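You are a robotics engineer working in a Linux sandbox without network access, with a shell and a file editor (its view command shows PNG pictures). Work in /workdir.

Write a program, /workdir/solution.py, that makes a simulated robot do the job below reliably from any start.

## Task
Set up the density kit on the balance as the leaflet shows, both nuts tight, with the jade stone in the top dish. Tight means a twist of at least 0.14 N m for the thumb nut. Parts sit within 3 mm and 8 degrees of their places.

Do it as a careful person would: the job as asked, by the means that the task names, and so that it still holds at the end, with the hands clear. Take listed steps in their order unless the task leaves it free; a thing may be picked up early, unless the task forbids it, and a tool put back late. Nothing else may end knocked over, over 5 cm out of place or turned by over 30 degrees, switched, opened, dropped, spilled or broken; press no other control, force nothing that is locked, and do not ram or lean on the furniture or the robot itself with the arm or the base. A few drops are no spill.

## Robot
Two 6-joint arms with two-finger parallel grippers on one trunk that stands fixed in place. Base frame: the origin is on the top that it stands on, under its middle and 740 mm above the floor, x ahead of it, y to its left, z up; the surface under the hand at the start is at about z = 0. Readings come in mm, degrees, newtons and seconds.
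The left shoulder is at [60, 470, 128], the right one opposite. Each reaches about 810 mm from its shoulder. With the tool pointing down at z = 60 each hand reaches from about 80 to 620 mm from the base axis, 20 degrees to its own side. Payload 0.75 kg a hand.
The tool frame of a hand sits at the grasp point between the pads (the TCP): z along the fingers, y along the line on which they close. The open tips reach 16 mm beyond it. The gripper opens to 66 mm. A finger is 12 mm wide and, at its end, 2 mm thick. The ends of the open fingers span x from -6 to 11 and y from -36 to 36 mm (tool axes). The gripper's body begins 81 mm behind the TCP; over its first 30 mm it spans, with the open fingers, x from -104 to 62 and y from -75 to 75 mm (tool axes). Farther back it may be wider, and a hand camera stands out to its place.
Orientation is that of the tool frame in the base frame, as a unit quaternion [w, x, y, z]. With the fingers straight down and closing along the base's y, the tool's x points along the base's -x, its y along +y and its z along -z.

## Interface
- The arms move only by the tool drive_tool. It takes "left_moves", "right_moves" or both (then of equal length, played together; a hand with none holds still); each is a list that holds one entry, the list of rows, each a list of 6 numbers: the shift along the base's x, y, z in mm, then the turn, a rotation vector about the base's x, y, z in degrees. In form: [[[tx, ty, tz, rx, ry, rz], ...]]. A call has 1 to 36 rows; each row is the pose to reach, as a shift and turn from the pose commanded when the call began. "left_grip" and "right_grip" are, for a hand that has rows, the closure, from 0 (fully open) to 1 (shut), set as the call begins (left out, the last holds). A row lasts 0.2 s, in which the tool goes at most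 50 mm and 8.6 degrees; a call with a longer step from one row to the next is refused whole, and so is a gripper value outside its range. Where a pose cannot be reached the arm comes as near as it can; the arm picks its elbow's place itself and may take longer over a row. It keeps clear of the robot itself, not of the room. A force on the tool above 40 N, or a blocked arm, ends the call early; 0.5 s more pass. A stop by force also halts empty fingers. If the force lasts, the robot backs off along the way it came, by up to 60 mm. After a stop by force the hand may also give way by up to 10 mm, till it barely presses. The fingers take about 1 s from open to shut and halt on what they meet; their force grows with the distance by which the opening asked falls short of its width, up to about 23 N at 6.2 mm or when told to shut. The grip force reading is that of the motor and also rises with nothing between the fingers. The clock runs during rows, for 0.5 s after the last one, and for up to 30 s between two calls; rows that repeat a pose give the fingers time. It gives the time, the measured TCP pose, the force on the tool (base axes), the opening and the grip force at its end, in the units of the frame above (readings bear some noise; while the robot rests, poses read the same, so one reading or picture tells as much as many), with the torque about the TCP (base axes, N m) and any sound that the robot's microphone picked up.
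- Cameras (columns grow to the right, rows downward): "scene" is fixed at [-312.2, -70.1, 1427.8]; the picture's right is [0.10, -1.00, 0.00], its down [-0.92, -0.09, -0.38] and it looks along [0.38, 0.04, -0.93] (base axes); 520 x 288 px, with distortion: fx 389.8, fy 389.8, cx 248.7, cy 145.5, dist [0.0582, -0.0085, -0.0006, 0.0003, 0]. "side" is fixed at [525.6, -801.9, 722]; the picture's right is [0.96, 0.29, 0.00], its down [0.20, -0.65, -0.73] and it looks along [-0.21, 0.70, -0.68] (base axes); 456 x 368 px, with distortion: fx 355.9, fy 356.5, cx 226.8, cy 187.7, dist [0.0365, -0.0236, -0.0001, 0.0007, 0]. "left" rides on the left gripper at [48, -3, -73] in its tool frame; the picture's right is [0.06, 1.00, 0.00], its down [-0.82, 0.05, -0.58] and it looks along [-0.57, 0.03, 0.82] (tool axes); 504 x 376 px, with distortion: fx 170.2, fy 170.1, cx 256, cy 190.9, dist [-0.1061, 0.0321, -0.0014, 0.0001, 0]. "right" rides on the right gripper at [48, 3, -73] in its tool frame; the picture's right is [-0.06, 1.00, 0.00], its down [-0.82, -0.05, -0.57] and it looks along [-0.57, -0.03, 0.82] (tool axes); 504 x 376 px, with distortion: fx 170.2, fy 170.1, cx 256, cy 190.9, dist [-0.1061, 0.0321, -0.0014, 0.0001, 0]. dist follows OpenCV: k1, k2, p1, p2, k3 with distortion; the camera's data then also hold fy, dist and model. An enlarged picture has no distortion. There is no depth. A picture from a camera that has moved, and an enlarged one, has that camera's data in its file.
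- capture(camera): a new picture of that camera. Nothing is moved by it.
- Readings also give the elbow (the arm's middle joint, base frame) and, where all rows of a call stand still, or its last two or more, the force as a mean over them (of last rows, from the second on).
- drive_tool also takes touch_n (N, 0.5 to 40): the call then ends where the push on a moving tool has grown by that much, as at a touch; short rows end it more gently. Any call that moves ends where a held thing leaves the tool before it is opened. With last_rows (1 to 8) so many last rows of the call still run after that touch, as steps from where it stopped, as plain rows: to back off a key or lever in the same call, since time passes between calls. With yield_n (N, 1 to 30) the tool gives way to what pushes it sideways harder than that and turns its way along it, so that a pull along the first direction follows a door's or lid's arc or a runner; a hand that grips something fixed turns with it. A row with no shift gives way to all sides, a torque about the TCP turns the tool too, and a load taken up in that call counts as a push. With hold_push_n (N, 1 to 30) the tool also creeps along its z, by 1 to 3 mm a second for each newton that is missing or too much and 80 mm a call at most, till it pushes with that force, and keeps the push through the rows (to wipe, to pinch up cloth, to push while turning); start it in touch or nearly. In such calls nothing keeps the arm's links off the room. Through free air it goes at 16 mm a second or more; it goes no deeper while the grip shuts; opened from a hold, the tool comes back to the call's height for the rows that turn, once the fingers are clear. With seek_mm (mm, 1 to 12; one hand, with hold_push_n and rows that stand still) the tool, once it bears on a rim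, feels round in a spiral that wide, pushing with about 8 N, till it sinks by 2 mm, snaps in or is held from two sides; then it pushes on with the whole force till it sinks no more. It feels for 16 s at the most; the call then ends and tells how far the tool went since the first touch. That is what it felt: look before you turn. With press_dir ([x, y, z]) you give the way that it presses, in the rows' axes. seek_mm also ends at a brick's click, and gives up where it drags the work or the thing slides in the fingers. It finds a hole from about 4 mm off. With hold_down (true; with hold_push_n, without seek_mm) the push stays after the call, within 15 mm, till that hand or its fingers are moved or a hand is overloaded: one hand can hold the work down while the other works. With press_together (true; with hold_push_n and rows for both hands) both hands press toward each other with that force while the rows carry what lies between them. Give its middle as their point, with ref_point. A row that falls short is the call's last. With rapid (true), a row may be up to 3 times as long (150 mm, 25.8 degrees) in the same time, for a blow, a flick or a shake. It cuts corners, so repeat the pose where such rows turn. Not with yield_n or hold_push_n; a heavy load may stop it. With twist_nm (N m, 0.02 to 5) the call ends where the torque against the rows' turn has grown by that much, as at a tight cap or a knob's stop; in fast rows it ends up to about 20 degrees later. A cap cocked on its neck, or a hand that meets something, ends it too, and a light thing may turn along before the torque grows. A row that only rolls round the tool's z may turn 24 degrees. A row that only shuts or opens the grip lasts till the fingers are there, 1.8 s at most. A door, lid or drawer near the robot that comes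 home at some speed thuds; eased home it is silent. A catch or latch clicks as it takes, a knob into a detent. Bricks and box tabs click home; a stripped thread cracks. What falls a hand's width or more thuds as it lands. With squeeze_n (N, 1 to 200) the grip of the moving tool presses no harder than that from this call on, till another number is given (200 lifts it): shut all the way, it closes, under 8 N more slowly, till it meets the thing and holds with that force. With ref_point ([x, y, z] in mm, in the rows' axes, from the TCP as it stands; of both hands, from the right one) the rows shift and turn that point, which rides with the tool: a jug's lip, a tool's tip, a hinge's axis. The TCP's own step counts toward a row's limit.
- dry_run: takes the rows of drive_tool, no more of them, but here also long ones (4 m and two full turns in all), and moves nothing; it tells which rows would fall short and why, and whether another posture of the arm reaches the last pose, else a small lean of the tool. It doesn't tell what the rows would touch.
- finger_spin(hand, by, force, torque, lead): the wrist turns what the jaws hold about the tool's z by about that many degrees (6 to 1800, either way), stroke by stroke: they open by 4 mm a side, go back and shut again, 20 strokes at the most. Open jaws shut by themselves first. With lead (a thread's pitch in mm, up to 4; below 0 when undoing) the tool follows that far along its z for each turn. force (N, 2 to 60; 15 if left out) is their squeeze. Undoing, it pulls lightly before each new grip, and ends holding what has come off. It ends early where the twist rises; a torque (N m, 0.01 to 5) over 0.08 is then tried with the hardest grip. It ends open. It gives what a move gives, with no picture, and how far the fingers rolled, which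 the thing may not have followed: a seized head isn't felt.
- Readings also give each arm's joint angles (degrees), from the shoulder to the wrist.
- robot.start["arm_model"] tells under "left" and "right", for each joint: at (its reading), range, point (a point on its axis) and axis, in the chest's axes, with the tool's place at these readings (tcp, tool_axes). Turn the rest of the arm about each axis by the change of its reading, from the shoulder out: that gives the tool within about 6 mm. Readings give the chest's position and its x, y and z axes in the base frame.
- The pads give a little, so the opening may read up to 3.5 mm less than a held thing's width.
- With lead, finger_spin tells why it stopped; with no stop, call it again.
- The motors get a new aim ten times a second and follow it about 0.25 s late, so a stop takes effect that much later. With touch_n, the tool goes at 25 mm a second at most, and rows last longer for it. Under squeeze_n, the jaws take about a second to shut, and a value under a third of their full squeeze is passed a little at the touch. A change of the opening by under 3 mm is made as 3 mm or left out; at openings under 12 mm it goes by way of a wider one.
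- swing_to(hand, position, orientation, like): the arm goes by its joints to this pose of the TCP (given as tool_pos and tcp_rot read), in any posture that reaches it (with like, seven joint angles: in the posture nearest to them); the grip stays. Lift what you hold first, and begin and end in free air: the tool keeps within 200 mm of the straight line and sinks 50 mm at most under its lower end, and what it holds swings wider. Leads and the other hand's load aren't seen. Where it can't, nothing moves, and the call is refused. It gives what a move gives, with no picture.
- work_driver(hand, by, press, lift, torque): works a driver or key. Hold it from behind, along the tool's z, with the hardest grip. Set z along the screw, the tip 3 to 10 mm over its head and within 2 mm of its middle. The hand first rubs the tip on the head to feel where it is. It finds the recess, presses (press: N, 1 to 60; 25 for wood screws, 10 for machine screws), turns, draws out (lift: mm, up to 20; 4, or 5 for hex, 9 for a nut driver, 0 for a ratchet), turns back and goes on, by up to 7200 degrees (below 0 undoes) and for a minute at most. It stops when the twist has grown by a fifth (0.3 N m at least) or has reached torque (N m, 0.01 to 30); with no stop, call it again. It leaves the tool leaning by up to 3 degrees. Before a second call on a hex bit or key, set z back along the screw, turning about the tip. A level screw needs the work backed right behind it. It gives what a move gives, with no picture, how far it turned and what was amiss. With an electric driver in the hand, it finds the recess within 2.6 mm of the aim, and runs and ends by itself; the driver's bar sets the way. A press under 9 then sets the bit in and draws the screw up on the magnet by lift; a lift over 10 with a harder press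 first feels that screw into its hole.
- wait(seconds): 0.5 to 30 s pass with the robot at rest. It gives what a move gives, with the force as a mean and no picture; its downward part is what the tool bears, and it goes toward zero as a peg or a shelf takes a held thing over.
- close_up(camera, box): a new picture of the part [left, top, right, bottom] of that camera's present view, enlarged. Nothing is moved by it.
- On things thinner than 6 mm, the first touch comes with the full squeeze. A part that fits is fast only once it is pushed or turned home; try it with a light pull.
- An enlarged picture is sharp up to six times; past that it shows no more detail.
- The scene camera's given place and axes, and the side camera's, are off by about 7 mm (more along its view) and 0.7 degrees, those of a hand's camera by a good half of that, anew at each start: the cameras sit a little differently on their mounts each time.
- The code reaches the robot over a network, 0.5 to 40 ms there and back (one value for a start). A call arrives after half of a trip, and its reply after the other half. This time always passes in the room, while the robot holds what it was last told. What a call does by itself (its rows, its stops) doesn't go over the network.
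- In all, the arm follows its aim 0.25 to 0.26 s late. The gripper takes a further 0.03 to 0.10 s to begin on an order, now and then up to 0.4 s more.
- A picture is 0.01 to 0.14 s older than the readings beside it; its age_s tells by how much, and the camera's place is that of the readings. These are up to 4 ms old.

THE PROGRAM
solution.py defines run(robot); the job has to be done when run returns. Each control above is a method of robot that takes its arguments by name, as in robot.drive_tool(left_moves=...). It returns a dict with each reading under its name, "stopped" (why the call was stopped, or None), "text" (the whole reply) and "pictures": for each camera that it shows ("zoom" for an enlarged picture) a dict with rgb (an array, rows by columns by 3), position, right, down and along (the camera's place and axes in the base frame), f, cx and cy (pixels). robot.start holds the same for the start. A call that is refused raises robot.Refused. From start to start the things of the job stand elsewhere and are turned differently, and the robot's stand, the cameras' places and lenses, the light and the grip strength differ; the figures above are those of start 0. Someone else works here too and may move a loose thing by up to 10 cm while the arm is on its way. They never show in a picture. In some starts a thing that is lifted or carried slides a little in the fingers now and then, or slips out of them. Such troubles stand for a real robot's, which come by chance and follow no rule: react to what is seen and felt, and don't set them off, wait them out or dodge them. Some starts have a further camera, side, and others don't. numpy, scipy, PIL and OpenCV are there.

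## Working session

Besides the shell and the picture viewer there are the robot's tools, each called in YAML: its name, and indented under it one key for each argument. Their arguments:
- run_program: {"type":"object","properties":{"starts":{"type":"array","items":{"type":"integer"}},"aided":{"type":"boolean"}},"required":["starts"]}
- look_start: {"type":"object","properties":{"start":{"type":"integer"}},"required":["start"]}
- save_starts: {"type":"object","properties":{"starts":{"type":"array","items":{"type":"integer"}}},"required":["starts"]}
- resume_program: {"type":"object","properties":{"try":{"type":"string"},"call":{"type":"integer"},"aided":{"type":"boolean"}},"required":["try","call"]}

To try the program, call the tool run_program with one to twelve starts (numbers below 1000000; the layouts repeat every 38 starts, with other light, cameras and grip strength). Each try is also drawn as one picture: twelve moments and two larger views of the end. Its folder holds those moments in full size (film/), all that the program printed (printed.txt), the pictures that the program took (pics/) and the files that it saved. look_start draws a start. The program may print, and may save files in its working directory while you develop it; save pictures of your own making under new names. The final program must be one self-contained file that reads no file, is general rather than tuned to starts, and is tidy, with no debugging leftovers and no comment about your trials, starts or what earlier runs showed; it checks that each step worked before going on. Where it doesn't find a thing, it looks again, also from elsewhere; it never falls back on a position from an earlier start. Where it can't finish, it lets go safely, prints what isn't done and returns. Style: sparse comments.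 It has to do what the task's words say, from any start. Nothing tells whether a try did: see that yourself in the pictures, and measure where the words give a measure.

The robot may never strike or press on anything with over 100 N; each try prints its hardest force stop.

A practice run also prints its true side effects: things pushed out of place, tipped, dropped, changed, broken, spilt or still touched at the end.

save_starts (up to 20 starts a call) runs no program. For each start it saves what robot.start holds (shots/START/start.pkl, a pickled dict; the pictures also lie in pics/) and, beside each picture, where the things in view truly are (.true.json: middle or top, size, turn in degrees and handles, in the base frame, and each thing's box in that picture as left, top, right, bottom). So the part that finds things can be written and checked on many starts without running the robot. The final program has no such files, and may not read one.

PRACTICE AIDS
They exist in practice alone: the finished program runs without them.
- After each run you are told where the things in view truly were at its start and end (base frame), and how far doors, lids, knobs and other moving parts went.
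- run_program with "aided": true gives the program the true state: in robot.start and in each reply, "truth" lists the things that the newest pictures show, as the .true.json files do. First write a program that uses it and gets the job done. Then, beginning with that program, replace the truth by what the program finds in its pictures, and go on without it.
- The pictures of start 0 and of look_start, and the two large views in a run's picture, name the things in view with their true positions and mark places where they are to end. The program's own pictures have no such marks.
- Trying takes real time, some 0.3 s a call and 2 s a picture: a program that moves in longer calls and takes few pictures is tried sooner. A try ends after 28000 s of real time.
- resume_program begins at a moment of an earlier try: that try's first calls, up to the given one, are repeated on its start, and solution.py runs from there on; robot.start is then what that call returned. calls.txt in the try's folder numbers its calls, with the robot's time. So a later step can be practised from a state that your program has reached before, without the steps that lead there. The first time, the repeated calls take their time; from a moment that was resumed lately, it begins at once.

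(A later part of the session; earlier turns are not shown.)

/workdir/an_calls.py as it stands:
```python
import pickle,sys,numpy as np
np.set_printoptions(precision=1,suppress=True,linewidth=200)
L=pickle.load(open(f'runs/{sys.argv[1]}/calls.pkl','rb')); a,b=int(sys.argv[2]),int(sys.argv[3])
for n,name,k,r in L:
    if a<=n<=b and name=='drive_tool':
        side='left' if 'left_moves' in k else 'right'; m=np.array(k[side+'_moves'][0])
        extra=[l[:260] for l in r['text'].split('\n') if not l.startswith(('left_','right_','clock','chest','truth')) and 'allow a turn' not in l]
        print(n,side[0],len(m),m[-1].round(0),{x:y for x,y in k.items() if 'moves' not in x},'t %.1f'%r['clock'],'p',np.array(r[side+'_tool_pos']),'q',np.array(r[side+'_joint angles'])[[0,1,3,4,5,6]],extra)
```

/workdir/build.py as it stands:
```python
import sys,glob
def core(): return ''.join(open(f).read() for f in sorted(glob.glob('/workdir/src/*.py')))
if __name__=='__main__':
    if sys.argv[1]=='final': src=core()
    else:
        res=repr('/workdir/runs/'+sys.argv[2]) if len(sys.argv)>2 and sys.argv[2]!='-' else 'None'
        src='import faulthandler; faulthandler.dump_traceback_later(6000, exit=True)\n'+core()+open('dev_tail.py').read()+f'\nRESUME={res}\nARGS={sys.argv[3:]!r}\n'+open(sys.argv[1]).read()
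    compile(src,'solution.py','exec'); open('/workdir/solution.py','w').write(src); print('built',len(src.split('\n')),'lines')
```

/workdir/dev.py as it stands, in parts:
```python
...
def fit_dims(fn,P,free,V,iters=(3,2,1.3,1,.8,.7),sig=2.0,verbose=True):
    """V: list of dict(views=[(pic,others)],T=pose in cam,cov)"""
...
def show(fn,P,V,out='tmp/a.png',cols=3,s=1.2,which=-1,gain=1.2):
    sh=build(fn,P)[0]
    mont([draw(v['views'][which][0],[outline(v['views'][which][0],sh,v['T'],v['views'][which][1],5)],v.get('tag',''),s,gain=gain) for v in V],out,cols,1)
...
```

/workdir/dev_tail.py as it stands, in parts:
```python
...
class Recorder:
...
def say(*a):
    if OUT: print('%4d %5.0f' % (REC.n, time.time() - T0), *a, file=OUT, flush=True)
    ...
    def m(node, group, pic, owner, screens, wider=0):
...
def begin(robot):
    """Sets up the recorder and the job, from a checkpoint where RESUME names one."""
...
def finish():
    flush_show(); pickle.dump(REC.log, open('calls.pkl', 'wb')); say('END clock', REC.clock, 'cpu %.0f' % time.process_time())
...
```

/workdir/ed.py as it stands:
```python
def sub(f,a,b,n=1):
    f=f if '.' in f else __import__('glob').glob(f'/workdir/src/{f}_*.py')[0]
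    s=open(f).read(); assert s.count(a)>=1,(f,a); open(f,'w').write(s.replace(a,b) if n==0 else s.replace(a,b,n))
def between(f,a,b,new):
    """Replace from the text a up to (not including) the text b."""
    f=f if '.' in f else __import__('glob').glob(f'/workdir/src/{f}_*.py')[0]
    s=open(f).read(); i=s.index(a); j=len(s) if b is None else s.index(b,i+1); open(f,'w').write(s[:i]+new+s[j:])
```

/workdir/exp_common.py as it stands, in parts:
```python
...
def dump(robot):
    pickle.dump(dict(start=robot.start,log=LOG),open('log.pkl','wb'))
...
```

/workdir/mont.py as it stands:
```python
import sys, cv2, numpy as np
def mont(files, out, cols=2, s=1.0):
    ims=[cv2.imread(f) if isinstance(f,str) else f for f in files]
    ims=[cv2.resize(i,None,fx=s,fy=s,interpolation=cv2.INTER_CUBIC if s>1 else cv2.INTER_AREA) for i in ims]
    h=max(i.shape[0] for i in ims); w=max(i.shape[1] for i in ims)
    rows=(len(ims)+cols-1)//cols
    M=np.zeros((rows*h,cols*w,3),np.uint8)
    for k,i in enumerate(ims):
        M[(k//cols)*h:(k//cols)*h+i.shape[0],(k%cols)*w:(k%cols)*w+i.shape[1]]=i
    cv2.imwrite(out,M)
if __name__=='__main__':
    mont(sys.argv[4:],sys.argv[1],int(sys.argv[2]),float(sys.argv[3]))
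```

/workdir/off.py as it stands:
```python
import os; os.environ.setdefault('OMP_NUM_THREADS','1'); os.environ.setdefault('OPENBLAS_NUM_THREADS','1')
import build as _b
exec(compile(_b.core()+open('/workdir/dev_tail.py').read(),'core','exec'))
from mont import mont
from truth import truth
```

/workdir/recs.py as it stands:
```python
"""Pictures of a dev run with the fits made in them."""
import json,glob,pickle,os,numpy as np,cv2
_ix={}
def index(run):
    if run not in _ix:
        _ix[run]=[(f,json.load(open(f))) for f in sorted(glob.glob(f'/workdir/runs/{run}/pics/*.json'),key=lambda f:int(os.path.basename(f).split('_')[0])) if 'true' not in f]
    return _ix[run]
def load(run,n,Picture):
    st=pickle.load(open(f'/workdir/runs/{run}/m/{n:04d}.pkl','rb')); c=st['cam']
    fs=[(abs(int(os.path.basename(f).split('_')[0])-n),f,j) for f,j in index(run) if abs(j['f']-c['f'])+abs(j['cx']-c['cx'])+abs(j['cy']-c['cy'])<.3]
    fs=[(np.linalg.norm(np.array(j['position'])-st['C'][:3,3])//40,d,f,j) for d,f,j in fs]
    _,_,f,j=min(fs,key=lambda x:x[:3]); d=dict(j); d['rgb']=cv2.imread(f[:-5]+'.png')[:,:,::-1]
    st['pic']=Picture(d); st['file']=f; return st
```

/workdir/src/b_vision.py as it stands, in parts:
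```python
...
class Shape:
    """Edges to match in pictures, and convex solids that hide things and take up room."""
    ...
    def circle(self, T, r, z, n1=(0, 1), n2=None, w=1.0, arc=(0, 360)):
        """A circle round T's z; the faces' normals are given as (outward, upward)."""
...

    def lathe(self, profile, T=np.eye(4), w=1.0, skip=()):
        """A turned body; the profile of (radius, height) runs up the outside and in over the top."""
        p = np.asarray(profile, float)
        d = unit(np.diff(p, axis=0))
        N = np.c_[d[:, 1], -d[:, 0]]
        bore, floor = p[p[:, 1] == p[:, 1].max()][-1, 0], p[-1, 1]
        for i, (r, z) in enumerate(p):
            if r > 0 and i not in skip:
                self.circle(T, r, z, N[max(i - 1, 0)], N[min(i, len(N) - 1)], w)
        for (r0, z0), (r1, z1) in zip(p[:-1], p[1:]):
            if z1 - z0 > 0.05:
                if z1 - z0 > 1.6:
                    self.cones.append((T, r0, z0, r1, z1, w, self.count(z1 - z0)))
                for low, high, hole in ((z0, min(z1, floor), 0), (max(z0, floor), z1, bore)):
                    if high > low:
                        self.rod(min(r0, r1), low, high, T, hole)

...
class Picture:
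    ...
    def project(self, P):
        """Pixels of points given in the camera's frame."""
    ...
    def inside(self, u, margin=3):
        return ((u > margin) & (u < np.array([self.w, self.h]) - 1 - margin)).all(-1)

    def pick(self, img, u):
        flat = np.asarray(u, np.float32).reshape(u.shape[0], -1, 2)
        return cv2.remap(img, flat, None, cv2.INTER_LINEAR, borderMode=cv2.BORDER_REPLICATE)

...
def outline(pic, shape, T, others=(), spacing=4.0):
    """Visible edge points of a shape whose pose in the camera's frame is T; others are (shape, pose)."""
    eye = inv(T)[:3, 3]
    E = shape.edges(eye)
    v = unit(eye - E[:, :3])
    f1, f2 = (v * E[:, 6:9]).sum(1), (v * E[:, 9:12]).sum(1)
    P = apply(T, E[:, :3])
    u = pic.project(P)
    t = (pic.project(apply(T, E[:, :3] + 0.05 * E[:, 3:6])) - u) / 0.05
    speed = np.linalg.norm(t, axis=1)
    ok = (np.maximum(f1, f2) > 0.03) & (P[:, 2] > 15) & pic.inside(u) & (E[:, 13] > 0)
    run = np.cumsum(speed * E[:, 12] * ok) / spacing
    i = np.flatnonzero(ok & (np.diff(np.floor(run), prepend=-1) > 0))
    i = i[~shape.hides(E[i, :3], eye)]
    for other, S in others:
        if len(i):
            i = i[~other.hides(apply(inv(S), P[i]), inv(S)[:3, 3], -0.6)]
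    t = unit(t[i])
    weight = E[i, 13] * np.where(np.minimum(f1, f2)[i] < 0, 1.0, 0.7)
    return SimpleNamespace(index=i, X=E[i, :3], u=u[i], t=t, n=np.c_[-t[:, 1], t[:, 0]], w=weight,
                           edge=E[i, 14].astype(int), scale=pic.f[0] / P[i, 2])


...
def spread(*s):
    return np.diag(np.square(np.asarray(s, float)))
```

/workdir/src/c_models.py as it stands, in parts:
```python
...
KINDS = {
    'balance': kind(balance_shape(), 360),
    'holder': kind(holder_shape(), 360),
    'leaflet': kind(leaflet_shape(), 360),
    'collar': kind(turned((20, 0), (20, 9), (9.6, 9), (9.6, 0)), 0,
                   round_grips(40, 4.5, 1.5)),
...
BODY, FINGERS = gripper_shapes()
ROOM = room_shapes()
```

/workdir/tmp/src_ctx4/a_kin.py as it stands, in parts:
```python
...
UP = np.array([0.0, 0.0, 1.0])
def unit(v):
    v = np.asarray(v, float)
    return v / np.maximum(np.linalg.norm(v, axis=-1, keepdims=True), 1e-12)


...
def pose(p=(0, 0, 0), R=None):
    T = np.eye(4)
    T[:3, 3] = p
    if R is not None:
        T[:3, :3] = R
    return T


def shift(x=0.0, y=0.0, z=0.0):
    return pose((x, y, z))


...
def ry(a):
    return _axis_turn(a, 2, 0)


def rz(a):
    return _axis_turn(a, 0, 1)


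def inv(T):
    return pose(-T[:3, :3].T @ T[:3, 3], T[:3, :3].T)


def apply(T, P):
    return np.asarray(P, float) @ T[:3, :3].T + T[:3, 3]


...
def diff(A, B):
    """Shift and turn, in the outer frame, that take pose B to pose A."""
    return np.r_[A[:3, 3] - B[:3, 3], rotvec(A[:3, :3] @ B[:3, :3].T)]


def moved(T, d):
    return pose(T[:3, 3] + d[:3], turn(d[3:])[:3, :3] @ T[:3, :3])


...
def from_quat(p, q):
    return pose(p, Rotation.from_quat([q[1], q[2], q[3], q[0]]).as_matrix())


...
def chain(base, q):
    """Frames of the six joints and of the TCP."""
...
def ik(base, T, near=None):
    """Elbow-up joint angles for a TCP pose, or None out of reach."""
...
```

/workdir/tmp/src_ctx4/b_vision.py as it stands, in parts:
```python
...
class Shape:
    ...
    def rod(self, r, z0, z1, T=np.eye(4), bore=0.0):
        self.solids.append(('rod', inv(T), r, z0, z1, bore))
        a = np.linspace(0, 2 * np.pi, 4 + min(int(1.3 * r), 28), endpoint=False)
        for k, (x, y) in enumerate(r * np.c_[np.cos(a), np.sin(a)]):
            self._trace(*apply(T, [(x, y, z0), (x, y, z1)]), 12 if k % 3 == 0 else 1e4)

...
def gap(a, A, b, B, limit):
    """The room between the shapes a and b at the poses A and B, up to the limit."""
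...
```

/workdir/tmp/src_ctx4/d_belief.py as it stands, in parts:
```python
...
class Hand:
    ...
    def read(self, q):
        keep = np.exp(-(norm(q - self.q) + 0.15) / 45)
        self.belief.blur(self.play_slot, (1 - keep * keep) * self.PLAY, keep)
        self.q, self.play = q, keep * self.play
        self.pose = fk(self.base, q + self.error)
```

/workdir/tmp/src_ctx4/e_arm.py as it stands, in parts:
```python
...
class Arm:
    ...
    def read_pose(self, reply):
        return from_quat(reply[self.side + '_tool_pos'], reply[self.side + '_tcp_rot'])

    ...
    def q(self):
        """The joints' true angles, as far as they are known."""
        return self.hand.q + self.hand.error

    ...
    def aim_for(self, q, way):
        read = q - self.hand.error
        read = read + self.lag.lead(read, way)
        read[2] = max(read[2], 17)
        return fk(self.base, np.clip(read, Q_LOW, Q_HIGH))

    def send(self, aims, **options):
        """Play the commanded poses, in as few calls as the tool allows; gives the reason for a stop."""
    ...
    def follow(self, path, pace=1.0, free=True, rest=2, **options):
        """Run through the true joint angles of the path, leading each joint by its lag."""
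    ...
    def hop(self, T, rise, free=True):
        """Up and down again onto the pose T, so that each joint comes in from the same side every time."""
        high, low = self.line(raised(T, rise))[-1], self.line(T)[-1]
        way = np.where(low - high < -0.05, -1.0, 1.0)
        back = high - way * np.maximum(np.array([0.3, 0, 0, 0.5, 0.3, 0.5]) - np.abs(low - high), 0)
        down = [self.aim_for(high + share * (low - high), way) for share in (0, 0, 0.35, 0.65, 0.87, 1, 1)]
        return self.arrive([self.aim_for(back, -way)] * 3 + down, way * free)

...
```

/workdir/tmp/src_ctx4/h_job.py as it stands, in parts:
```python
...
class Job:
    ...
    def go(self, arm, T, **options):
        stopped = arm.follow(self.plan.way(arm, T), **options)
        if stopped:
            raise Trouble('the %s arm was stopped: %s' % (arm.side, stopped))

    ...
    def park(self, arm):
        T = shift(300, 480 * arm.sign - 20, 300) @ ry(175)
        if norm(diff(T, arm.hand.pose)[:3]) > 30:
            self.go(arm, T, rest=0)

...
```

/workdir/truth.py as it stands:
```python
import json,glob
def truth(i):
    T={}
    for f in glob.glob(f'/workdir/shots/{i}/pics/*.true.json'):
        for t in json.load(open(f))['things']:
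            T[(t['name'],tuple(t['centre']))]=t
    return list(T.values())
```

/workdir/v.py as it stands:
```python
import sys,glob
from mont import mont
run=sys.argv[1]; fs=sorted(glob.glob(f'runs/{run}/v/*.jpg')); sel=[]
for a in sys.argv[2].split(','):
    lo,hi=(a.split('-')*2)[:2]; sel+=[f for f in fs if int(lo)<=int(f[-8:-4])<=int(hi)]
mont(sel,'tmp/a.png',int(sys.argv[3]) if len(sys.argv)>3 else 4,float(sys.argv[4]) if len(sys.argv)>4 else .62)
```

```bash
cd /workdir; python3 an_calls.py 012_start15 228 240 | cut -c1-200; cat an_nut.py | cut -c1-220; python3 an_nut.py 012_start15 228 240 left | cut -c1-200
```

```text
228 l 10 [-0. -1. -1. -0. -0. -0.] {} t 401.1 p [425.1   7.3 221.5] q [ 62.5  33.1  51.8 -34.9  74.8  63.8] []
229 l 10 [ 0.  0. -1.  0. -0. -0.] {} t 403.6 p [425.7   8.2 218.8] q [ 62.5  33.   52.5 -35.2  74.3  64. ] []
230 l 1 [0. 0. 0. 0. 0. 0.] {'left_grip': 1.0} t 404.7 p [425.9   8.  218.9] q [ 62.5  32.9  52.7 -35.2  74.   64. ] []
231 l 26 [   5.   -0.  -38.    8.   -0. -110.] {'twist_nm': 0.1} t 413.2 p [428.8  12.2 199.9] q [ 40.3  42.5  37.3  33.8  88.3 -69.6] []
232 l 2 [-3. -0. 11. -1. -0.  0.] {} t 414.2 p [429.1  12.  199.8] q [ 40.3  42.3  37.7  33.8  87.8 -69.3] []
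233 l 1 [0. 0. 0. 0. 0. 0.] {'left_grip': 0.4545454545454546} t 415.1 p [429.2  12.  199.7] q [ 40.3  42.3  37.7  33.8  87.8 -69.3] []
234 l 26 [ -2.  -6.   8.  -6.   0. 109.] {} t 420.8 p [424.9   7.  216.8] q [ 62.5  32.9  53.  -35.1  73.8  63.9] []
236 l 10 [ 2.  7. 20. -1. -0.  0.] {} t 424.1 p [426.8   7.2 220.7] q [ 62.3  33.7  50.6 -34.5  75.5  62.9] []
237 l 10 [-0. -0. -1. -0.  0. -0.] {} t 426.6 p [427.2   7.7 217.9] q [ 62.2  33.6  51.2 -34.3  75.   63. ] []
238 l 1 [0. 0. 0. 0. 0. 0.] {'left_grip': 1.0} t 427.8 p [427.1   7.9 218. ] q [ 62.1  33.5  51.5 -34.3  74.8  63. ] []
239 l 26 [   4.   -1.  -38.    8.   -0. -110.] {'twist_nm': 0.1} t 435.8 p [429.9  11.4 199.3] q [ 40.4  42.8  36.6  33.3  88.3 -68.1] ['stopped in row 24 (left hand): the torque grew by the amount as
240 l 6 [ 0. -1.  9. -1. -0. -5.] {} t 437.5 p [428.1  10.5 210.4] q [ 40.2  46.   28.8  34.6  93.6 -69.5] []
import pickle,sys,numpy as np
np.set_printoptions(precision=2,suppress=True,linewidth=200)
L=pickle.load(open(f'runs/{sys.argv[1]}/calls.pkl','rb')); a,b=int(sys.argv[2]),int(sys.argv[3]); side=sys.argv[4] if len(sys.argv)>4 else 'right'
for n,name,k,r in L:
    if a<=n<=b:
        if name=='drive_tool':
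            m=np.array(k[side+'_moves'][0]) if side+'_moves' in k else None
            if m is None: continue
            print(n,'drive',len(m),m[-1].round(0),{x:y for x,y in k.items() if 'moves' not in x},'t %.1f'%r['clock'],'q',np.array(r[side+'_joint angles'])[[4,5,6]],'w',r[side+'_grip_width'],'T',r[side+'_torque'],(r['stop
        else:
            ts=[t for t in r.get('truth',[]) if t['name'] in ('thumb nut','cross bar') and t['centre'][2]>100]
            print(n,name,[(t['name'][:5],t['centre'],t.get('yaw'),t.get('foot_top_z')) for t in ts])
228 drive 10 [-0. -1. -1. -0. -0. -0.] {} t 401.1 q [-34.9  74.8  63.8] w 35.6 T [0.09, 0.12, 0.08]  []
229 drive 10 [ 0.  0. -1.  0. -0. -0.] {} t 403.6 q [-35.2  74.3  64. ] w 35.6 T [0.11, 0.1, 0.07]  []
230 drive 1 [0. 0. 0. 0. 0. 0.] {'left_grip': 1.0} t 404.7 q [-35.2  74.   64. ] w 20.5 T [0.07, 0.01, 0.12]  []
231 drive 26 [   5.   -0.  -38.    8.   -0. -110.] {'twist_nm': 0.1} t 413.2 q [ 33.8  88.3 -69.6] w 20.5 T [-0.05, -0.05, 0.09]  []
232 drive 2 [-3. -0. 11. -1. -0.  0.] {} t 414.2 q [ 33.8  87.8 -69.3] w 20.5 T [0.23, 0.17, -0.13]  []
233 drive 1 [0. 0. 0. 0. 0. 0.] {'left_grip': 0.4545454545454546} t 415.1 q [ 33.8  87.8 -69.3] w 35.6 T [0.06, 0.04, 0.02]  []
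234 drive 26 [ -2.  -6.   8.  -6.   0. 109.] {} t 420.8 q [-35.1  73.8  63.9] w 35.6 T [-0.17, -0.01, -0.09]  []
235 close_up [('cross', [426.0, -38.0, 187.0], -93.0, [178.0, 196.0]), ('thumb', [430.0, 12.0, 199.0], 58.0, [192.0, 206.0])]
236 drive 10 [ 2.  7. 20. -1. -0.  0.] {} t 424.1 q [-34.5  75.5  62.9] w 35.6 T [0.12, 0.04, 0.07]  []
237 drive 10 [-0. -0. -1. -0.  0. -0.] {} t 426.6 q [-34.3  75.   63. ] w 35.6 T [0.1, 0.13, 0.06]  []
238 drive 1 [0. 0. 0. 0. 0. 0.] {'left_grip': 1.0} t 427.8 q [-34.3  74.8  63. ] w 20.8 T [0.14, 0.03, 0.1]  []
239 drive 26 [   4.   -1.  -38.    8.   -0. -110.] {'twist_nm': 0.1} t 435.8 q [ 33.3  88.3 -68.1] w 20.8 T [0.17, 0.2, -0.1] stopped in row 24 (left hand): the torque grew by  []
240 drive 6 [ 0. -1.  9. -1. -0. -5.] {} t 437.5 q [ 34.6  93.6 -69.5] w 20.8 T [-0.04, -0.11, 0.12]  []
```

```bash
cd /workdir; python3 - <<'E'
from off import *
import glob
for f in sorted(glob.glob('runs/01[12]_start*/calls.pkl')):
    L=[x for x in pickle.load(open(f,'rb')) if x[1]=='drive_tool']; st=pickle.load(open(f.replace('calls','start'),'rb'))
    aim={s:from_quat(st[s+'_tool_pos'],st[s+'_tcp_rot']) for s in('left','right')}; show=0; shown=0; prev=''
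    for n,name,k,r in L:
        s='left' if 'left_moves' in k else 'right'; m=np.array(k[s+'_moves'][0]); T=from_quat(r[s+'_tool_pos'],r[s+'_tcp_rot'])
        aim[s]=moved(aim[s],m[-1]); base=np.array([60,470 if s=='left' else -470,128.]); q=ik(base,T); qa=ik(base,aim[s],q)
        line='%s %d %s rows%d last %s aim-meas %s jointlead %s Fz %.0f %s'%(f[5:16],n,s[0],len(m),m[-1].round(0),diff(aim[s],T)[:3].round(1),None if qa is None else (qa-q).round(1)[:3],r[s+'_force'][2],'STOP' if r['stopped'] else '')
        if r['stopped'] and 'torque' in r['stopped'] and shown<2: show=5; shown+=1; print('  ',prev)
        if show: print(line); show-=1
        prev=line
        if r['stopped']: aim[s]=T
E
```

```text
   012_start15 238 l rows1 last [0. 0. 0. 0. 0. 0.] aim-meas [ 0.1  3.7 23.9] jointlead [ 0.1 -1.8 -0.9] Fz 3 
012_start15 239 l rows26 last [   4.   -1.  -38.    8.   -0. -110.] aim-meas [ 1.7 -0.4  4.2] jointlead [ 0.   0.7 -2. ] Fz 4 STOP
012_start15 240 l rows6 last [ 0. -1.  9. -1. -0. -5.] aim-meas [ 1.9 -0.6 -2.5] jointlead [ 0.2  1.3 -1.9] Fz -7 
   012_start5/ 307 r rows1 last [0. 0. 0. 0. 0. 0.] aim-meas [-2.5 -2.  17. ] jointlead [ 0.3 -1.8 -0.4] Fz 3 
012_start5/ 308 r rows24 last [   7.    2.  -18.   -2.   -1. -147.] aim-meas [ 0.6 -0.2  0.5] jointlead [-0.1  4.7 -8.4] Fz 2 STOP
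012_start5/ 309 r rows5 last [ 0.  1.  6.  1. -1. -5.] aim-meas [0.9 2.2 0.6] jointlead [ 0.3  0.5 -0.9] Fz -9 
012_start5/ 310 r rows5 last [-0. -0.  0. -0. -0. -5.] aim-meas [ 1.   1.8 -0.6] jointlead [ 0.2  0.6 -0.9] Fz -9 
012_start5/ 311 r rows5 last [-0. -0.  0. -0. -0. -5.] aim-meas [ 0.9  1.4 -0.3] jointlead [ 0.1  0.2 -0.2] Fz -9 
012_start5/ 312 r rows2 last [-1. -4. 15.  1. -0.  1.] aim-meas [-0.3 -2.7 14.9] jointlead [-0.  -1.4 -0.4] Fz -2 
   012_start5/ 362 r rows1 last [0. 0. 0. 0. 0. 0.] aim-meas [-3.8 -0.7 10.1] jointlead [ 0.5 -3.6  4.2] Fz 4 
012_start5/ 363 r rows24 last [   5.    2.  -16.   -2.   -2. -146.] aim-meas [-3.5  1.  -3.7] jointlead [  1.1  10.2 -16.7] Fz 8 STOP
012_start5/ 364 r rows5 last [ 1.  1.  6.  1. -1. -5.] aim-meas [4.5 2.6 1.1] jointlead [-0.   0.7 -1.1] Fz -10 
012_start5/ 365 r rows5 last [-0. -0.  0. -0. -0. -5.] aim-meas [4.9 3.  0.7] jointlead [-0.1  1.2 -1.9] Fz -11 
012_start5/ 366 r rows5 last [-0. -0.  0. -0. -0. -5.] aim-meas [4.  2.9 0.6] jointlead [-0.1  1.2 -2. ] Fz -9 
012_start5/ 367 r rows5 last [-0. -0.  0. -0. -0. -5.] aim-meas [4.5 2.7 0.1] jointlead [-0.2  1.1 -1.9] Fz -1 
```

```bash
cd /workdir; cat > main_x.py <<'E'
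def run(robot):
    job, st = begin(robot)
    try:
        L, R = job.arms
        for arm in job.arms: job.park(arm)
        out = []
        for arm in (L,):
            for direction in (-90, 0):
              for z in (14, 50, 110):
                for tilt in (-30, -10, 10, 25, 40):
                    for az in (0, 45, 90, 135, 180):
                        if z != 14 and direction == 0: continue
                        radii = np.arange(330, 115, -6.0)
                        Ts = [pose(arm.base * (1, 1, 0)) @ rz(direction) @ shift(r, 0, z) @ rz(az) @ ry(180 - tilt) for r in radii]
                        rows = [diff(T, arm.aim).tolist() for T in Ts]
                        try: t = robot.dry_run(left_moves=[rows])['text']
                        except Exception as e: t = 'ERR %s' % e
                        out.append((direction, z, tilt, az, t))
        pickle.dump(out, open('dry.pkl', 'wb'))
        arm = R
        for p, tilt in (((330, -60, 290), 15), ((300, -330, 280), 5), ((380, -20, 300), 30)):
            T = shift(*p) @ rz(60) @ ry(180 - tilt)
            job.go(arm, T)
            def probe(tag):
                ds = []
                for _ in range(2):
                    arm.hop(T, 12, False); ds.append(diff(arm.aim, arm.read_pose(arm.reply)))
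                say(tag, 'aim-meas', np.mean(ds, 0))
            for _ in range(3): job.hop(arm, T, 12)
            probe('before')
            for name, d, opt in (('cw', (0, 0, 0, 0, 0, -30), dict(twist_nm=0.02)), ('up', (0, 0, 25, 0, 0, -30), dict(twist_nm=0.02)), ('down', (0, 0, -25, 0, 0, -30), dict(twist_nm=0.02)), ('down touch', (0, 0, -30, 0, 0, 0), dict(touch_n=0.5)), ('up touch', (0, 0, 30, 0, 0, 0), dict(touch_n=0.5))):
                x = arm.lag.x.copy(); q0 = arm.q
                stopped = arm.follow(arm.line(moved(T, np.array(d, float))), 0.5, free=False, **opt)
                way = np.sign(arm.q - q0) * (np.abs(arm.q - q0) > .05); M = arm.read_pose(arm.reply)
                x0 = arm.lag.x.copy(); arm.lag.x[30:] = 0
                say(name, bool(stopped), 'went', diff(arm.hand.pose, T), 'lead way', diff(arm.aim_for(arm.q, way), M), 'lead 0', diff(arm.aim_for(arm.q, 0 * way), M), 'old offset', x[30:])
                arm.lag.x = x
                arm.send([arm.aim] * 3); say('   drift', diff(arm.read_pose(arm.reply), M))
                probe('   after')
    except Exception:
        say(traceback.format_exc()); print(traceback.format_exc()[-300:])
    finish()
E
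python3 build.py main_x.py - 0
```

```text
built 2049 lines
```

run_program:
  starts: [0]
  aided: true

```text
start 0: the program ran to its end; ended at 204 s after 180 calls; force stops 0; side effects: none; picture: runs/013_start0/film.png
truly, at the start (base frame, mm): density balance middle [303.0, -76.0, 32.0], turned -91.0 degrees; dust collar middle [458.0, -443.0, 5.0], turned -161.0 degrees; weighing frame middle [388.0, 173.0, 76.0], turned -85.0 degrees; counterweight middle [460.0, 54.0, 6.0], turned 24.0 degrees; counterweight middle [240.0, -228.0, 6.0], turned 78.0 degrees; beaker bridge middle [202.0, 98.0, 28.0], turned -74.0 degrees; small beaker middle [141.0, -131.0, 35.0], turned 71.0 degrees; thermometer post middle [325.0, -274.0, 5.0], turned 103.0 degrees; thermometer middle [435.0, -305.0, 102.0], turned -90.0 degrees; cross bar middle [378.0, 348.0, 5.0], turned -73.0 degrees; basket hanger middle [435.0, -362.0, 86.0], turned -90.0 degrees; weighing dish middle [133.0, -240.0, 9.0], turned -168.0 degrees; jade stone middle [487.0, 8.0, 7.0], turned -113.0 degrees; thumb nut middle [282.0, -344.0, 7.0], turned -141.0 degrees; thumb nut middle [472.0, -141.0, 7.0], turned -135.0 degrees; parts holder middle [441.0, -310.0, 64.0], turned -90.0 degrees
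truly, at the end (base frame, mm): density balance middle [303.0, -76.0, 32.0], turned -91.0 degrees; dust collar middle [458.0, -443.0, 5.0], turned -161.0 degrees; weighing frame middle [388.0, 173.0, 76.0], turned -85.0 degrees; counterweight middle [460.0, 54.0, 6.0], turned 24.0 degrees; counterweight middle [240.0, -228.0, 6.0], turned 78.0 degrees; beaker bridge middle [202.0, 98.0, 28.0], turned -74.0 degrees; small beaker middle [141.0, -131.0, 35.0], turned 71.0 degrees; thermometer post middle [325.0, -274.0, 5.0], turned 103.0 degrees; thermometer middle [435.0, -305.0, 102.0], turned -90.0 degrees; cross bar middle [378.0, 348.0, 5.0], turned -73.0 degrees; basket hanger middle [435.0, -362.0, 86.0], turned -90.0 degrees; weighing dish middle [133.0, -240.0, 9.0], turned -168.0 degrees; jade stone middle [487.0, 8.0, 7.0], turned -113.0 degrees; thumb nut middle [282.0, -344.0, 7.0], turned -141.0 degrees; thumb nut middle [472.0, -141.0, 7.0], turned -135.0 degrees; leaflet middle [619.0, -50.0, 133.0], turned -90.0 degrees
```

```bash
cd /workdir; grep -v "STOPPED\|drift" runs/013_start0/log.txt | sed 's/  */ /g; s/old offset.*//' | cut -c1-200 | awk '{printf "%s%s", $0, (/after|before/?"\n":" ")}' | sed -E 's/^ ?[0-9]+ [0-9]+ //; s/ [0-9]+ [0-9]+ after/ => /' | cut -c1-260; grep drift runs/013_start0/log.txt | head -5| cut -c1-80; python3 -c "
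import pickle
D=pickle.load(open('runs/013_start0/dry.pkl','rb'))
print(D[10][:4],D[10][4][:700])"
```

```text
before aim-meas [-3.44 -4.11 10.81 1.09 -1.93 -0.12]
cw False went [ 1.9 2. -1.5 -0.11 -0.06 -29.73] lead way [-0.26 1.64 4.86 0.73 -0.54 0.04] lead 0 [-1.41 -2.41 12.72 1.5 -0.96 0.07]   =>  aim-meas [-3.49 -4.26 11.46 1.01 -1.92 -0.04]
up False went [ 0.3 1.4 23.9 0.05 0.16 -29.81] lead way [-0.51 1.22 4.64 0.72 -0.53 0.03] lead 0 [-1.79 -3.05 12.72 1.5 -0.96 0.06]   =>  aim-meas [-3.44 -4.11 10.76 1.23 -1.85 -0.01]
down False went [ 1.1 1.3 -30.4 -0.28 -0.03 -29.63] lead way [-2.19 -1.67 9.56 1.15 -0.8 0.1 ] lead 0 [-1.01 -1.71 12.62 1.49 -0.95 0.07]   =>  aim-meas [-3.34 -3.61 11.01 1.09 -1.92 -0.19]
down touch True went [ 0.7 0. -2. 0.13 -0.06 0.06] lead way [-2.89 -6.24 20.04 2.18 -1.51 0.02] lead 0 [-1.64 -2.06 12.5 1.48 -0.98 0.05]   =>  aim-meas [-2.49 -2.56 9.06 1.2 -0.68 0.15]
up touch True went [-0. -1.2 0.8 -0.13 -1.67 -0.08] lead way [-2.66 -1.85 9.31 1.12 -0.83 0.18] lead 0 [-1.6 -2.1 12.38 1.47 -0.97 0.05]   =>  aim-meas [-3.59 -3.11 8.71 0.8 0.07 0.36]
before aim-meas [-2.6 0.95 -4.9 -0.53 0.12 0.36]
cw False went [ 0.8 0. -2.2 -0.61 -0.2 -29.76] lead way [-4.27 -1.58 3.75 0.44 -0.9 0.07] lead 0 [-1.04 -0.26 2.51 0.27 -0.46 0.05]   =>  aim-meas [-2.55 1.1 -5.1 -0.46 -0.11 0.35]
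up False went [ 2.5 0.7 25.7 -0.22 -0.38 -29.97] lead way [ 1.57 1.91 1.14 -0.03 -0.09 0.06] lead 0 [-1.28 -0.4 2.56 0.27 -0.47 0.05]   =>  aim-meas [-1.95 0.85 -5.2 -0.44 -0.03 0.36]
down False went [ -0.1 -0.7 -24.4 -0.4 -0.08 -29.97] lead way [-3.97 -1.39 3.63 0.44 -0.89 0.07] lead 0 [-0.85 -0.14 2.47 0.26 -0.45 0.05]   =>  aim-meas [-2.55 0.7 -4.75 -0.55 0.04 0.41]
down touch True went [-0.1 -1.2 -1.4 0.13 0.04 0.06] lead way [-1.81 -1.06 -0.6 0.14 -0.02 0.04] lead 0 [-1.15 -0.13 2.48 0.27 -0.44 0.06]   =>  aim-meas [-2.95 -1.4 0.6 0.48 -0.23 0.19]
up touch True went [ 0.9 3.3 -6.4 -1.23 0.31 0.4 ] lead way [ 1.01 1.67 -1.86 -0.17 0.19 0.07] lead 0 [-1.16 -0.18 2.6 0.29 -0.45 0.06]   =>  aim-meas [-1.95 0.15 1.4 0.3 -0.4 0.31]
before aim-meas [-5.33 -3.46 19.17 1.61 -0.93 0.52]
cw False went [ 1.2 0.7 -0.6 0.13 -0.35 -29.78] lead way [-0.86 1.37 8.06 1.03 -0.68 0.09] lead 0 [-1.92 -3.05 16.5 1.71 -1.08 0.12]   =>  aim-meas [-4.88 -4.21 19.82 1.74 -0.84 0.37]
up False went [ 0.5 0.9 24.9 0.18 0.07 -29.81] lead way [-1.21 0.76 7.8 1.02 -0.67 0.07] lead 0 [-2.36 -3.83 16.63 1.73 -1.09 0.12]   =>  aim-meas [-4.93 -4.06 19.32 1.8 -0.94 0.38]
down False went [ 0.6 1.7 -26.4 0.18 0.07 -29.81] lead way [-1.22 0.91 0.76 0.26 -0.26 0.18] lead 0 [-1.52 -2.32 16.47 1.71 -1.07 0.13]   =>  aim-meas [-4.83 -4.11 19.97 1.83 -0.76 0.62]
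down touch True went [ -0.2 -1.1 -20.1 -0.08 -0.17 -0.02] lead way [-5.58 -4.63 24.16 2.21 -1.78 0.34] lead 0 [-1.99 -1.97 16.24 1.67 -1.16 0.06]   =>  aim-meas [-4.28 -4.86 12.32 1.19 -0.85 0.15]
up touch True went [0.1 1.2 6.5 0.8 0.01 0.37] lead way [ 0.67 1.62 8.72 1.33 -0.79 -0.09] lead 0 [-2.53 -2.64 16.4 1.68 -1.17 0.06]   =>  aim-meas [-4.28 -2.86 12.52 1.29 -0.77 0.1 ]
END clock 204.1 cpu 1 
  10    63    drift [0.  0.1 0.1 0.  0.  0. ]
  14    79    drift [0.1 0.1 0.1 0.  0.  0. ]
  18    92    drift [ 0.   0.1 -0.2  0.   0.   0. ]
  22   103    drift [0.  0.1 0.3 0.  0.  0. ]
  26   112    drift [ 1.2   0.1  -1.4  -0.12 -0.44 -0.22]
(-90, 14, 10, 0) left hand would fall short: row 27, 28, 29, 30, 31, 32, 33, 34, 35, 36 (row 27: the arm would meet the robot's body; short by 7.0 mm and 0.0 degrees; no clear posture reaches the last pose from here; it does with the tool turned by [30.0, 0.0, 0.0] degrees about the base axes)
```

```bash
cd /workdir; cat > an_dry.py <<'E'
from off import *
import re,collections
D=pickle.load(open('runs/013_start0/dry.pkl','rb')); base=np.array([60,470,128.]); radii=np.arange(330,115,-6.0)
tab=collections.defaultdict(dict); B=[]
for direction,z,tilt,az,t in D:
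    m=re.search(r'row ([\d, ]+) \(row \d+: ([^;]*);',t)
    if not m: tab[direction,z,tilt][az]='ok '+t[:20]*('ERR' in t); continue
    rows=[int(a) for a in m[1].split(',')]; k=rows[0]-1
    tab[direction,z,tilt][az]='%d%s'%(radii[k],'B' if 'body' in m[2] else m[2][:7].replace(' ',''))
    if 'body' in m[2] and k>0: B.append((direction,z,tilt,az,radii[k]+3))
for k,v in tab.items(): print(k,*['%-11s'%x for x in v.values()])
pickle.dump(B,open('tmp/B.pkl','wb'))
feet=ROOM[3]
for direction,z,tilt,az,r in B[::3]:
    T=pose(base*(1,1,0))@rz(direction)@shift(r,0,z)@rz(az)@ry(180-tilt); q=ik(base,T); F=chain(base,q)
    up=Shape(); up.rod(1,0,300)
    print((z,tilt,az,r),q.round(0)[1:5],'body-feet %.0f fingers %.0f body-upper %.0f'%(gap(BODY,T,feet,np.eye(4),200),gap(FINGERS[1],T,feet,np.eye(4),200),gap(BODY,T,up,F[1],200)))
E
python3 an_dry.py
```

```text
(-90, 14, -30) ok          138B        168B        198B        330joint6  
(-90, 14, -10) 120B        150B        168B        174B        330joint6  
(-90, 14, 10) 174B        162B        180B        156B        330joint6  
(-90, 14, 25) 198B        186B        180B        150B        330joint6  
(-90, 14, 40) 204B        210B        180B        138B        330joint6  
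(-90, 50, -30) 120B        138B        156B        180B        330joint6  
(-90, 50, -10) ok          138B        162B        162B        330joint6  
(-90, 50, 10) 126B        150B        162B        150B        330joint6  
(-90, 50, 25) 150B        174B        162B        144B        330joint6  
(-90, 50, 40) 330thearm   186B        162B        138B        330joint6  
(-90, 110, -30) ok          ok          ok          120B        330joint6  
(-90, 110, -10) ok          ok          ok          ok          330joint6  
(-90, 110, 10) ok          ok          ok          ok          330joint6  
(-90, 110, 25) ok          120B        ok          ok          330joint6  
(-90, 110, 40) 126thearm   144B        ok          ok          330joint6  
(0, 14, -30) ok          150B        180B        198B        330joint6  
(0, 14, -10) 126B        162B        168B        168B        330joint6  
(0, 14, 10) 174B        174B        168B        156B        330joint6  
(0, 14, 25) 198B        192B        180B        150B        330joint6  
(0, 14, 40) 330thearm   210B        180B        138B        330joint6  
(14, -30, 45, np.float64(141.0)) [ -2. 146. -14.  64.] body-feet 32 fingers 13 body-upper 82
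(14, -10, 0, np.float64(123.0)) [-20. 157.  -0.  53.] body-feet -3 fingers 2 body-upper 74
(14, -10, 135, np.float64(177.0)) [-21. 158. -13.  38.] body-feet 21 fingers 34 body-upper 76
(14, 10, 90, np.float64(183.0)) [-14. 152.  14.  45.] body-feet 36 fingers 49 body-upper 107
(14, 25, 45, np.float64(189.0)) [-19. 161.  42.  37.] body-feet 10 fingers 26 body-upper 58
(14, 40, 0, np.float64(207.0)) [ -25.  175. -180.    9.] body-feet -17 fingers 45 body-upper 44
(14, 40, 135, np.float64(141.0)) [  6. 142.  16.  71.] body-feet 25 fingers 19 body-upper 73
(50, -30, 90, np.float64(159.0)) [-16. 151. -28.  65.] body-feet 14 fingers 41 body-upper 83
(50, -10, 90, np.float64(165.0)) [-25. 151. -12.  56.] body-feet 18 fingers 49 body-upper 89
(50, 10, 45, np.float64(153.0)) [-35. 157.  10.  52.] body-feet -2 fingers 17 body-upper 65
(50, 25, 0, np.float64(153.0)) [-53. 168.  -0.  40.] body-feet -22 fingers 22 body-upper 39
(50, 25, 135, np.float64(147.0)) [-12. 145.  13.  70.] body-feet 14 fingers 31 body-upper 79
(50, 40, 135, np.float64(141.0)) [ -1. 140.  15.  79.] body-feet 25 fingers 27 body-upper 75
(110, 40, 45, np.float64(147.0)) [-45. 158.  39.  80.] body-feet -15 fingers -2 body-upper 36
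(14, -30, 135, np.float64(201.0)) [-16. 161. -52.  38.] body-feet 12 fingers 34 body-upper 66
(14, -10, 90, np.float64(171.0)) [-16. 154. -14.  45.] body-feet 24 fingers 38 body-upper 95
(14, 10, 45, np.float64(177.0)) [-21. 158.  13.  38.] body-feet 21 fingers 28 body-upper 76
(14, 25, 0, np.float64(201.0)) [-26. 166.   0.  15.] body-feet 14 fingers 55 body-upper 86
(14, 25, 135, np.float64(153.0)) [ -4. 146.  14.  61.] body-feet 24 fingers 29 body-upper 83
(14, 40, 135, np.float64(141.0)) [  6. 142.  16.  71.] body-feet 25 fingers 19 body-upper 73
```

```bash
cd /workdir; python3 v.py 012_start2 176,178,180,182,188,192 3 .8
```

```text
(no output)
```

View /workdir/tmp/a.png

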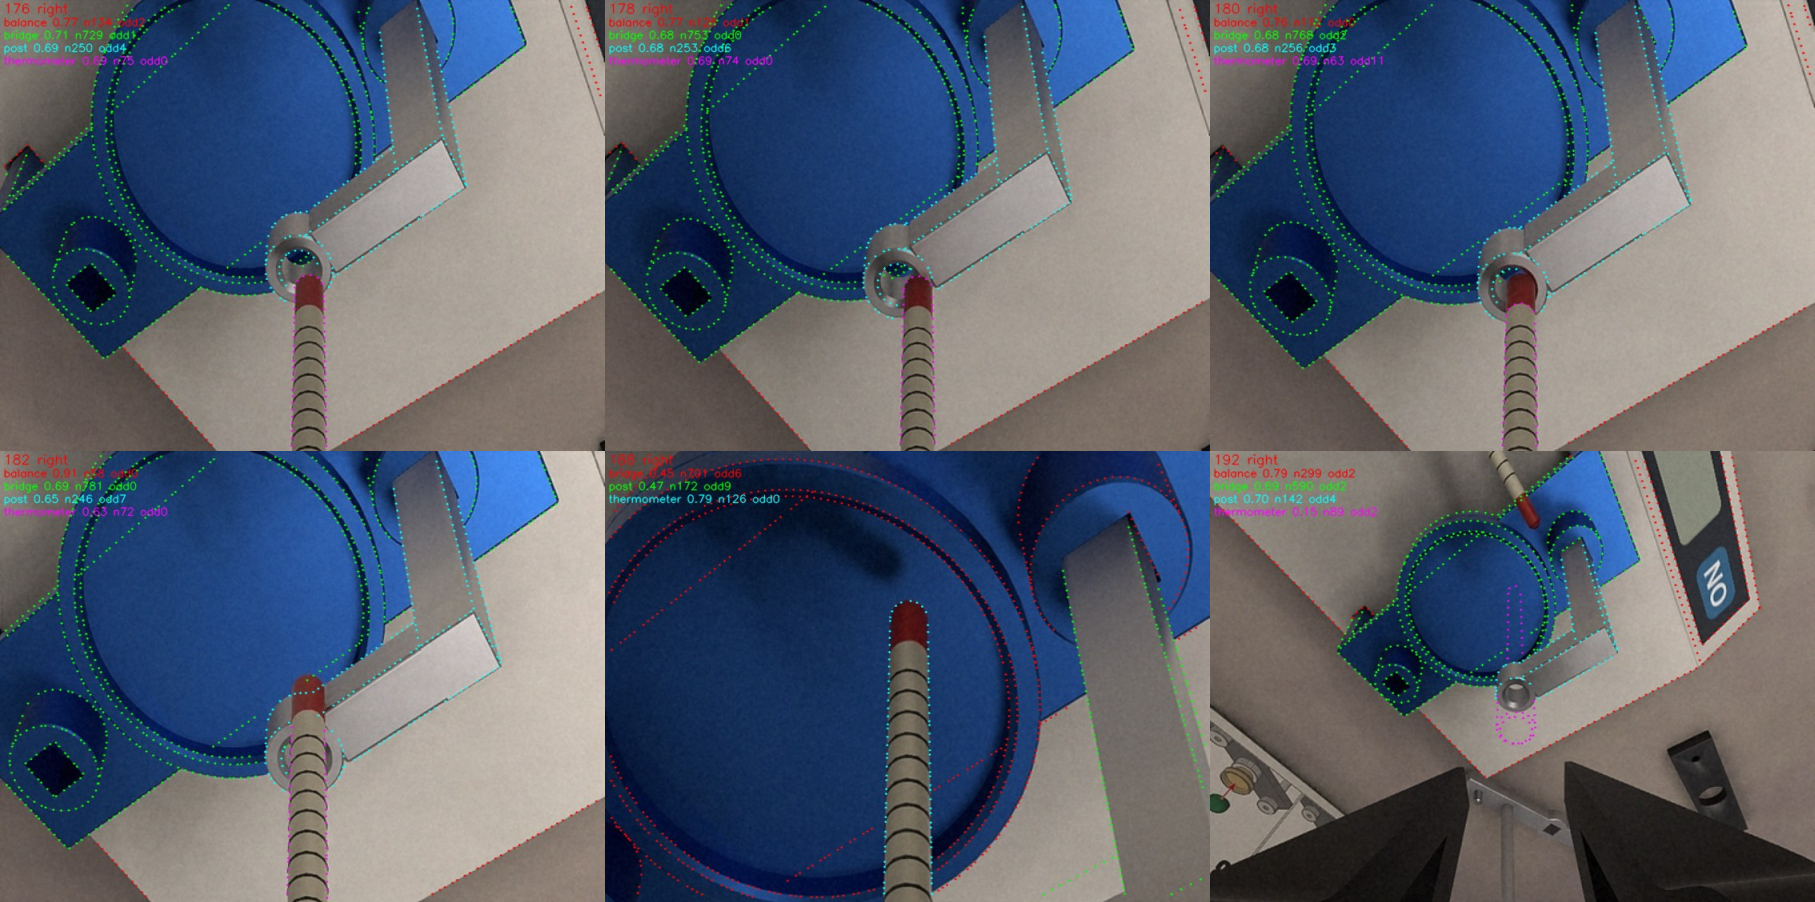

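```bash
cd /workdir; python3 - <<'E'
from ed import *
sub('b','''    ok = (np.maximum(f1, f2) > 0.03) & (P[:, 2] > 15) & pic.inside(u) & (E[:, 13] > 0)
''','''    weight = np.where(np.minimum(f1, f2) < 0, np.abs(E[:, 13]), 0.7 * E[:, 13])
    ok = (np.maximum(f1, f2) > 0.03) & (P[:, 2] > 15) & pic.inside(u) & (weight > 0)
''')
sub('b','''    weight = E[i, 13] * np.where(np.minimum(f1, f2)[i] < 0, 1.0, 0.7)
''','')
sub('b','w=weight,\n','w=weight[i],\n')
sub('b','''    def lathe(self, profile, T=np.eye(4), w=1.0, skip=()):
        """A turned body; the profile of (radius, height) runs up the outside and in over the top."""''','''    def lathe(self, profile, T=np.eye(4), w=1.0, skip=(), smooth=()):
        """A turned body; the profile of (radius, height) runs up the outside and in over the top.

        Its smooth corners show only as part of the silhouette."""''')
sub('b','''N[min(i, len(N) - 1)], w)''','''N[min(i, len(N) - 1)], -w if i in smooth else w)''')
E
cat > m_th.py <<'E'
from dev import *
exec(open('src/c_models.py').read())
import recs
def prof(run,n):
    st=recs.load(run,n,Picture); T=[r for r in st['recs'] if r['name']=='thermometer'][-1]['T']; pic=st['pic']
    e=inv(T)[:3,3]; d=unit([e[0],e[1],0]); z=np.arange(-2,70,.1); P=apply(T,d*2.26+np.outer(z,UP))
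    v=pic.pick(pic.rgb.astype(np.float32),pic.project(P)[None])[0]; g=v[:,1]
    m=[round(z[i],1) for i in range(12,len(z)-12) if g[i]==g[i-12:i+13].min() and g[i]<.75*max(g[i-12],g[i+12])]
    red=z[v[:,0]>1.6*v[:,1]]; print(n,m,'red',red[red<30][[0,-1]])
for n in (163,168,170,173,174,176): 
    try: prof('012_start2',n)
    except Exception as e: print(n,e)
def th(p,Shape):
    s=Shape(); r=p.r
    s.lathe([(0,p.t),(.5*r,p.t+.134*r),(.866*r,p.t+.5*r),(r,p.t+r),(r,p.c0),(p.R,p.c0),(p.R,84-p.c),(p.R-p.c,84),(0,84)],smooth=(1,2,3),skip=(4,))
    s.circle(np.eye(4),r,p.red,(1,0))
    for k in range(int(p.n)): s.circle(np.eye(4),r,p.m0+k*p.dm,(1,0),w=.5)
    return s
P=dict(r=2.26,t=0,c0=68,R=4.9,c=.8,red=10,m0=16,dm=6,n=0)
V=[]
for n in (161,163,165,168,170,173,174,176):
    try: st=recs.load('012_start2',n,Picture)
    except Exception as e: continue
    r=[r for r in st['recs'] if r['name']=='thermometer']
    oth=[(KINDS[a].shape,T) for a,T in st['things'] if a in('holder','post')]+[(FINGERS[k],T@shift(y=k*w/2)) for s,T,w in st['hands'] for k in(-1,1)]
    V.append(dict(views=[(st['pic'],oth)],T=r[-1]['T'],cov=spread(.7,.7,.7,.7,.7,.1),tag=n))
P=fit_dims(th,P,'r t R c red'.split(),V)
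show(th,P,V[-6:],s=1.2,gain=1.4)
E
python3 m_th.py
```

```text
163 [np.float64(8.0), np.float64(14.9), np.float64(19.1), np.float64(65.7)] red [-0.7  8.7]
168 [Errno 2] No such file or directory: '/workdir/runs/012_start2/m/0168.pkl'
170 [Errno 2] No such file or directory: '/workdir/runs/012_start2/m/0170.pkl'
173 [np.float64(0.5), np.float64(7.4), np.float64(14.7), np.float64(18.5), np.float64(22.9), np.float64(27.2), np.float64(31.3), np.float64(35.3), np.float64(39.1), np.float64(43.3), np.float64(47.4), np.float64(51.8), np.float64(55.6), np.float64(59.7), np.float64(64.0), np.float64(65.9)] red [-0.3  8.4]
174 [np.float64(0.3), np.float64(15.0), np.float64(19.3), np.float64(23.2), np.float64(27.3), np.float64(31.4), np.float64(35.5), np.float64(39.6), np.float64(43.6)] red [0.  8.7]
176 [np.float64(8.6), np.float64(15.1), np.float64(19.2), np.float64(23.3), np.float64(27.4), np.float64(31.5), np.float64(35.6), np.float64(39.6), np.float64(43.7)] red [-0.1  8.8]
r=2.22(0.02) t=-2.02(0.51) R=4.93(0.03) c=0.98(0.04) red=8.80(0.47) rms 0.34 match 0.69
```

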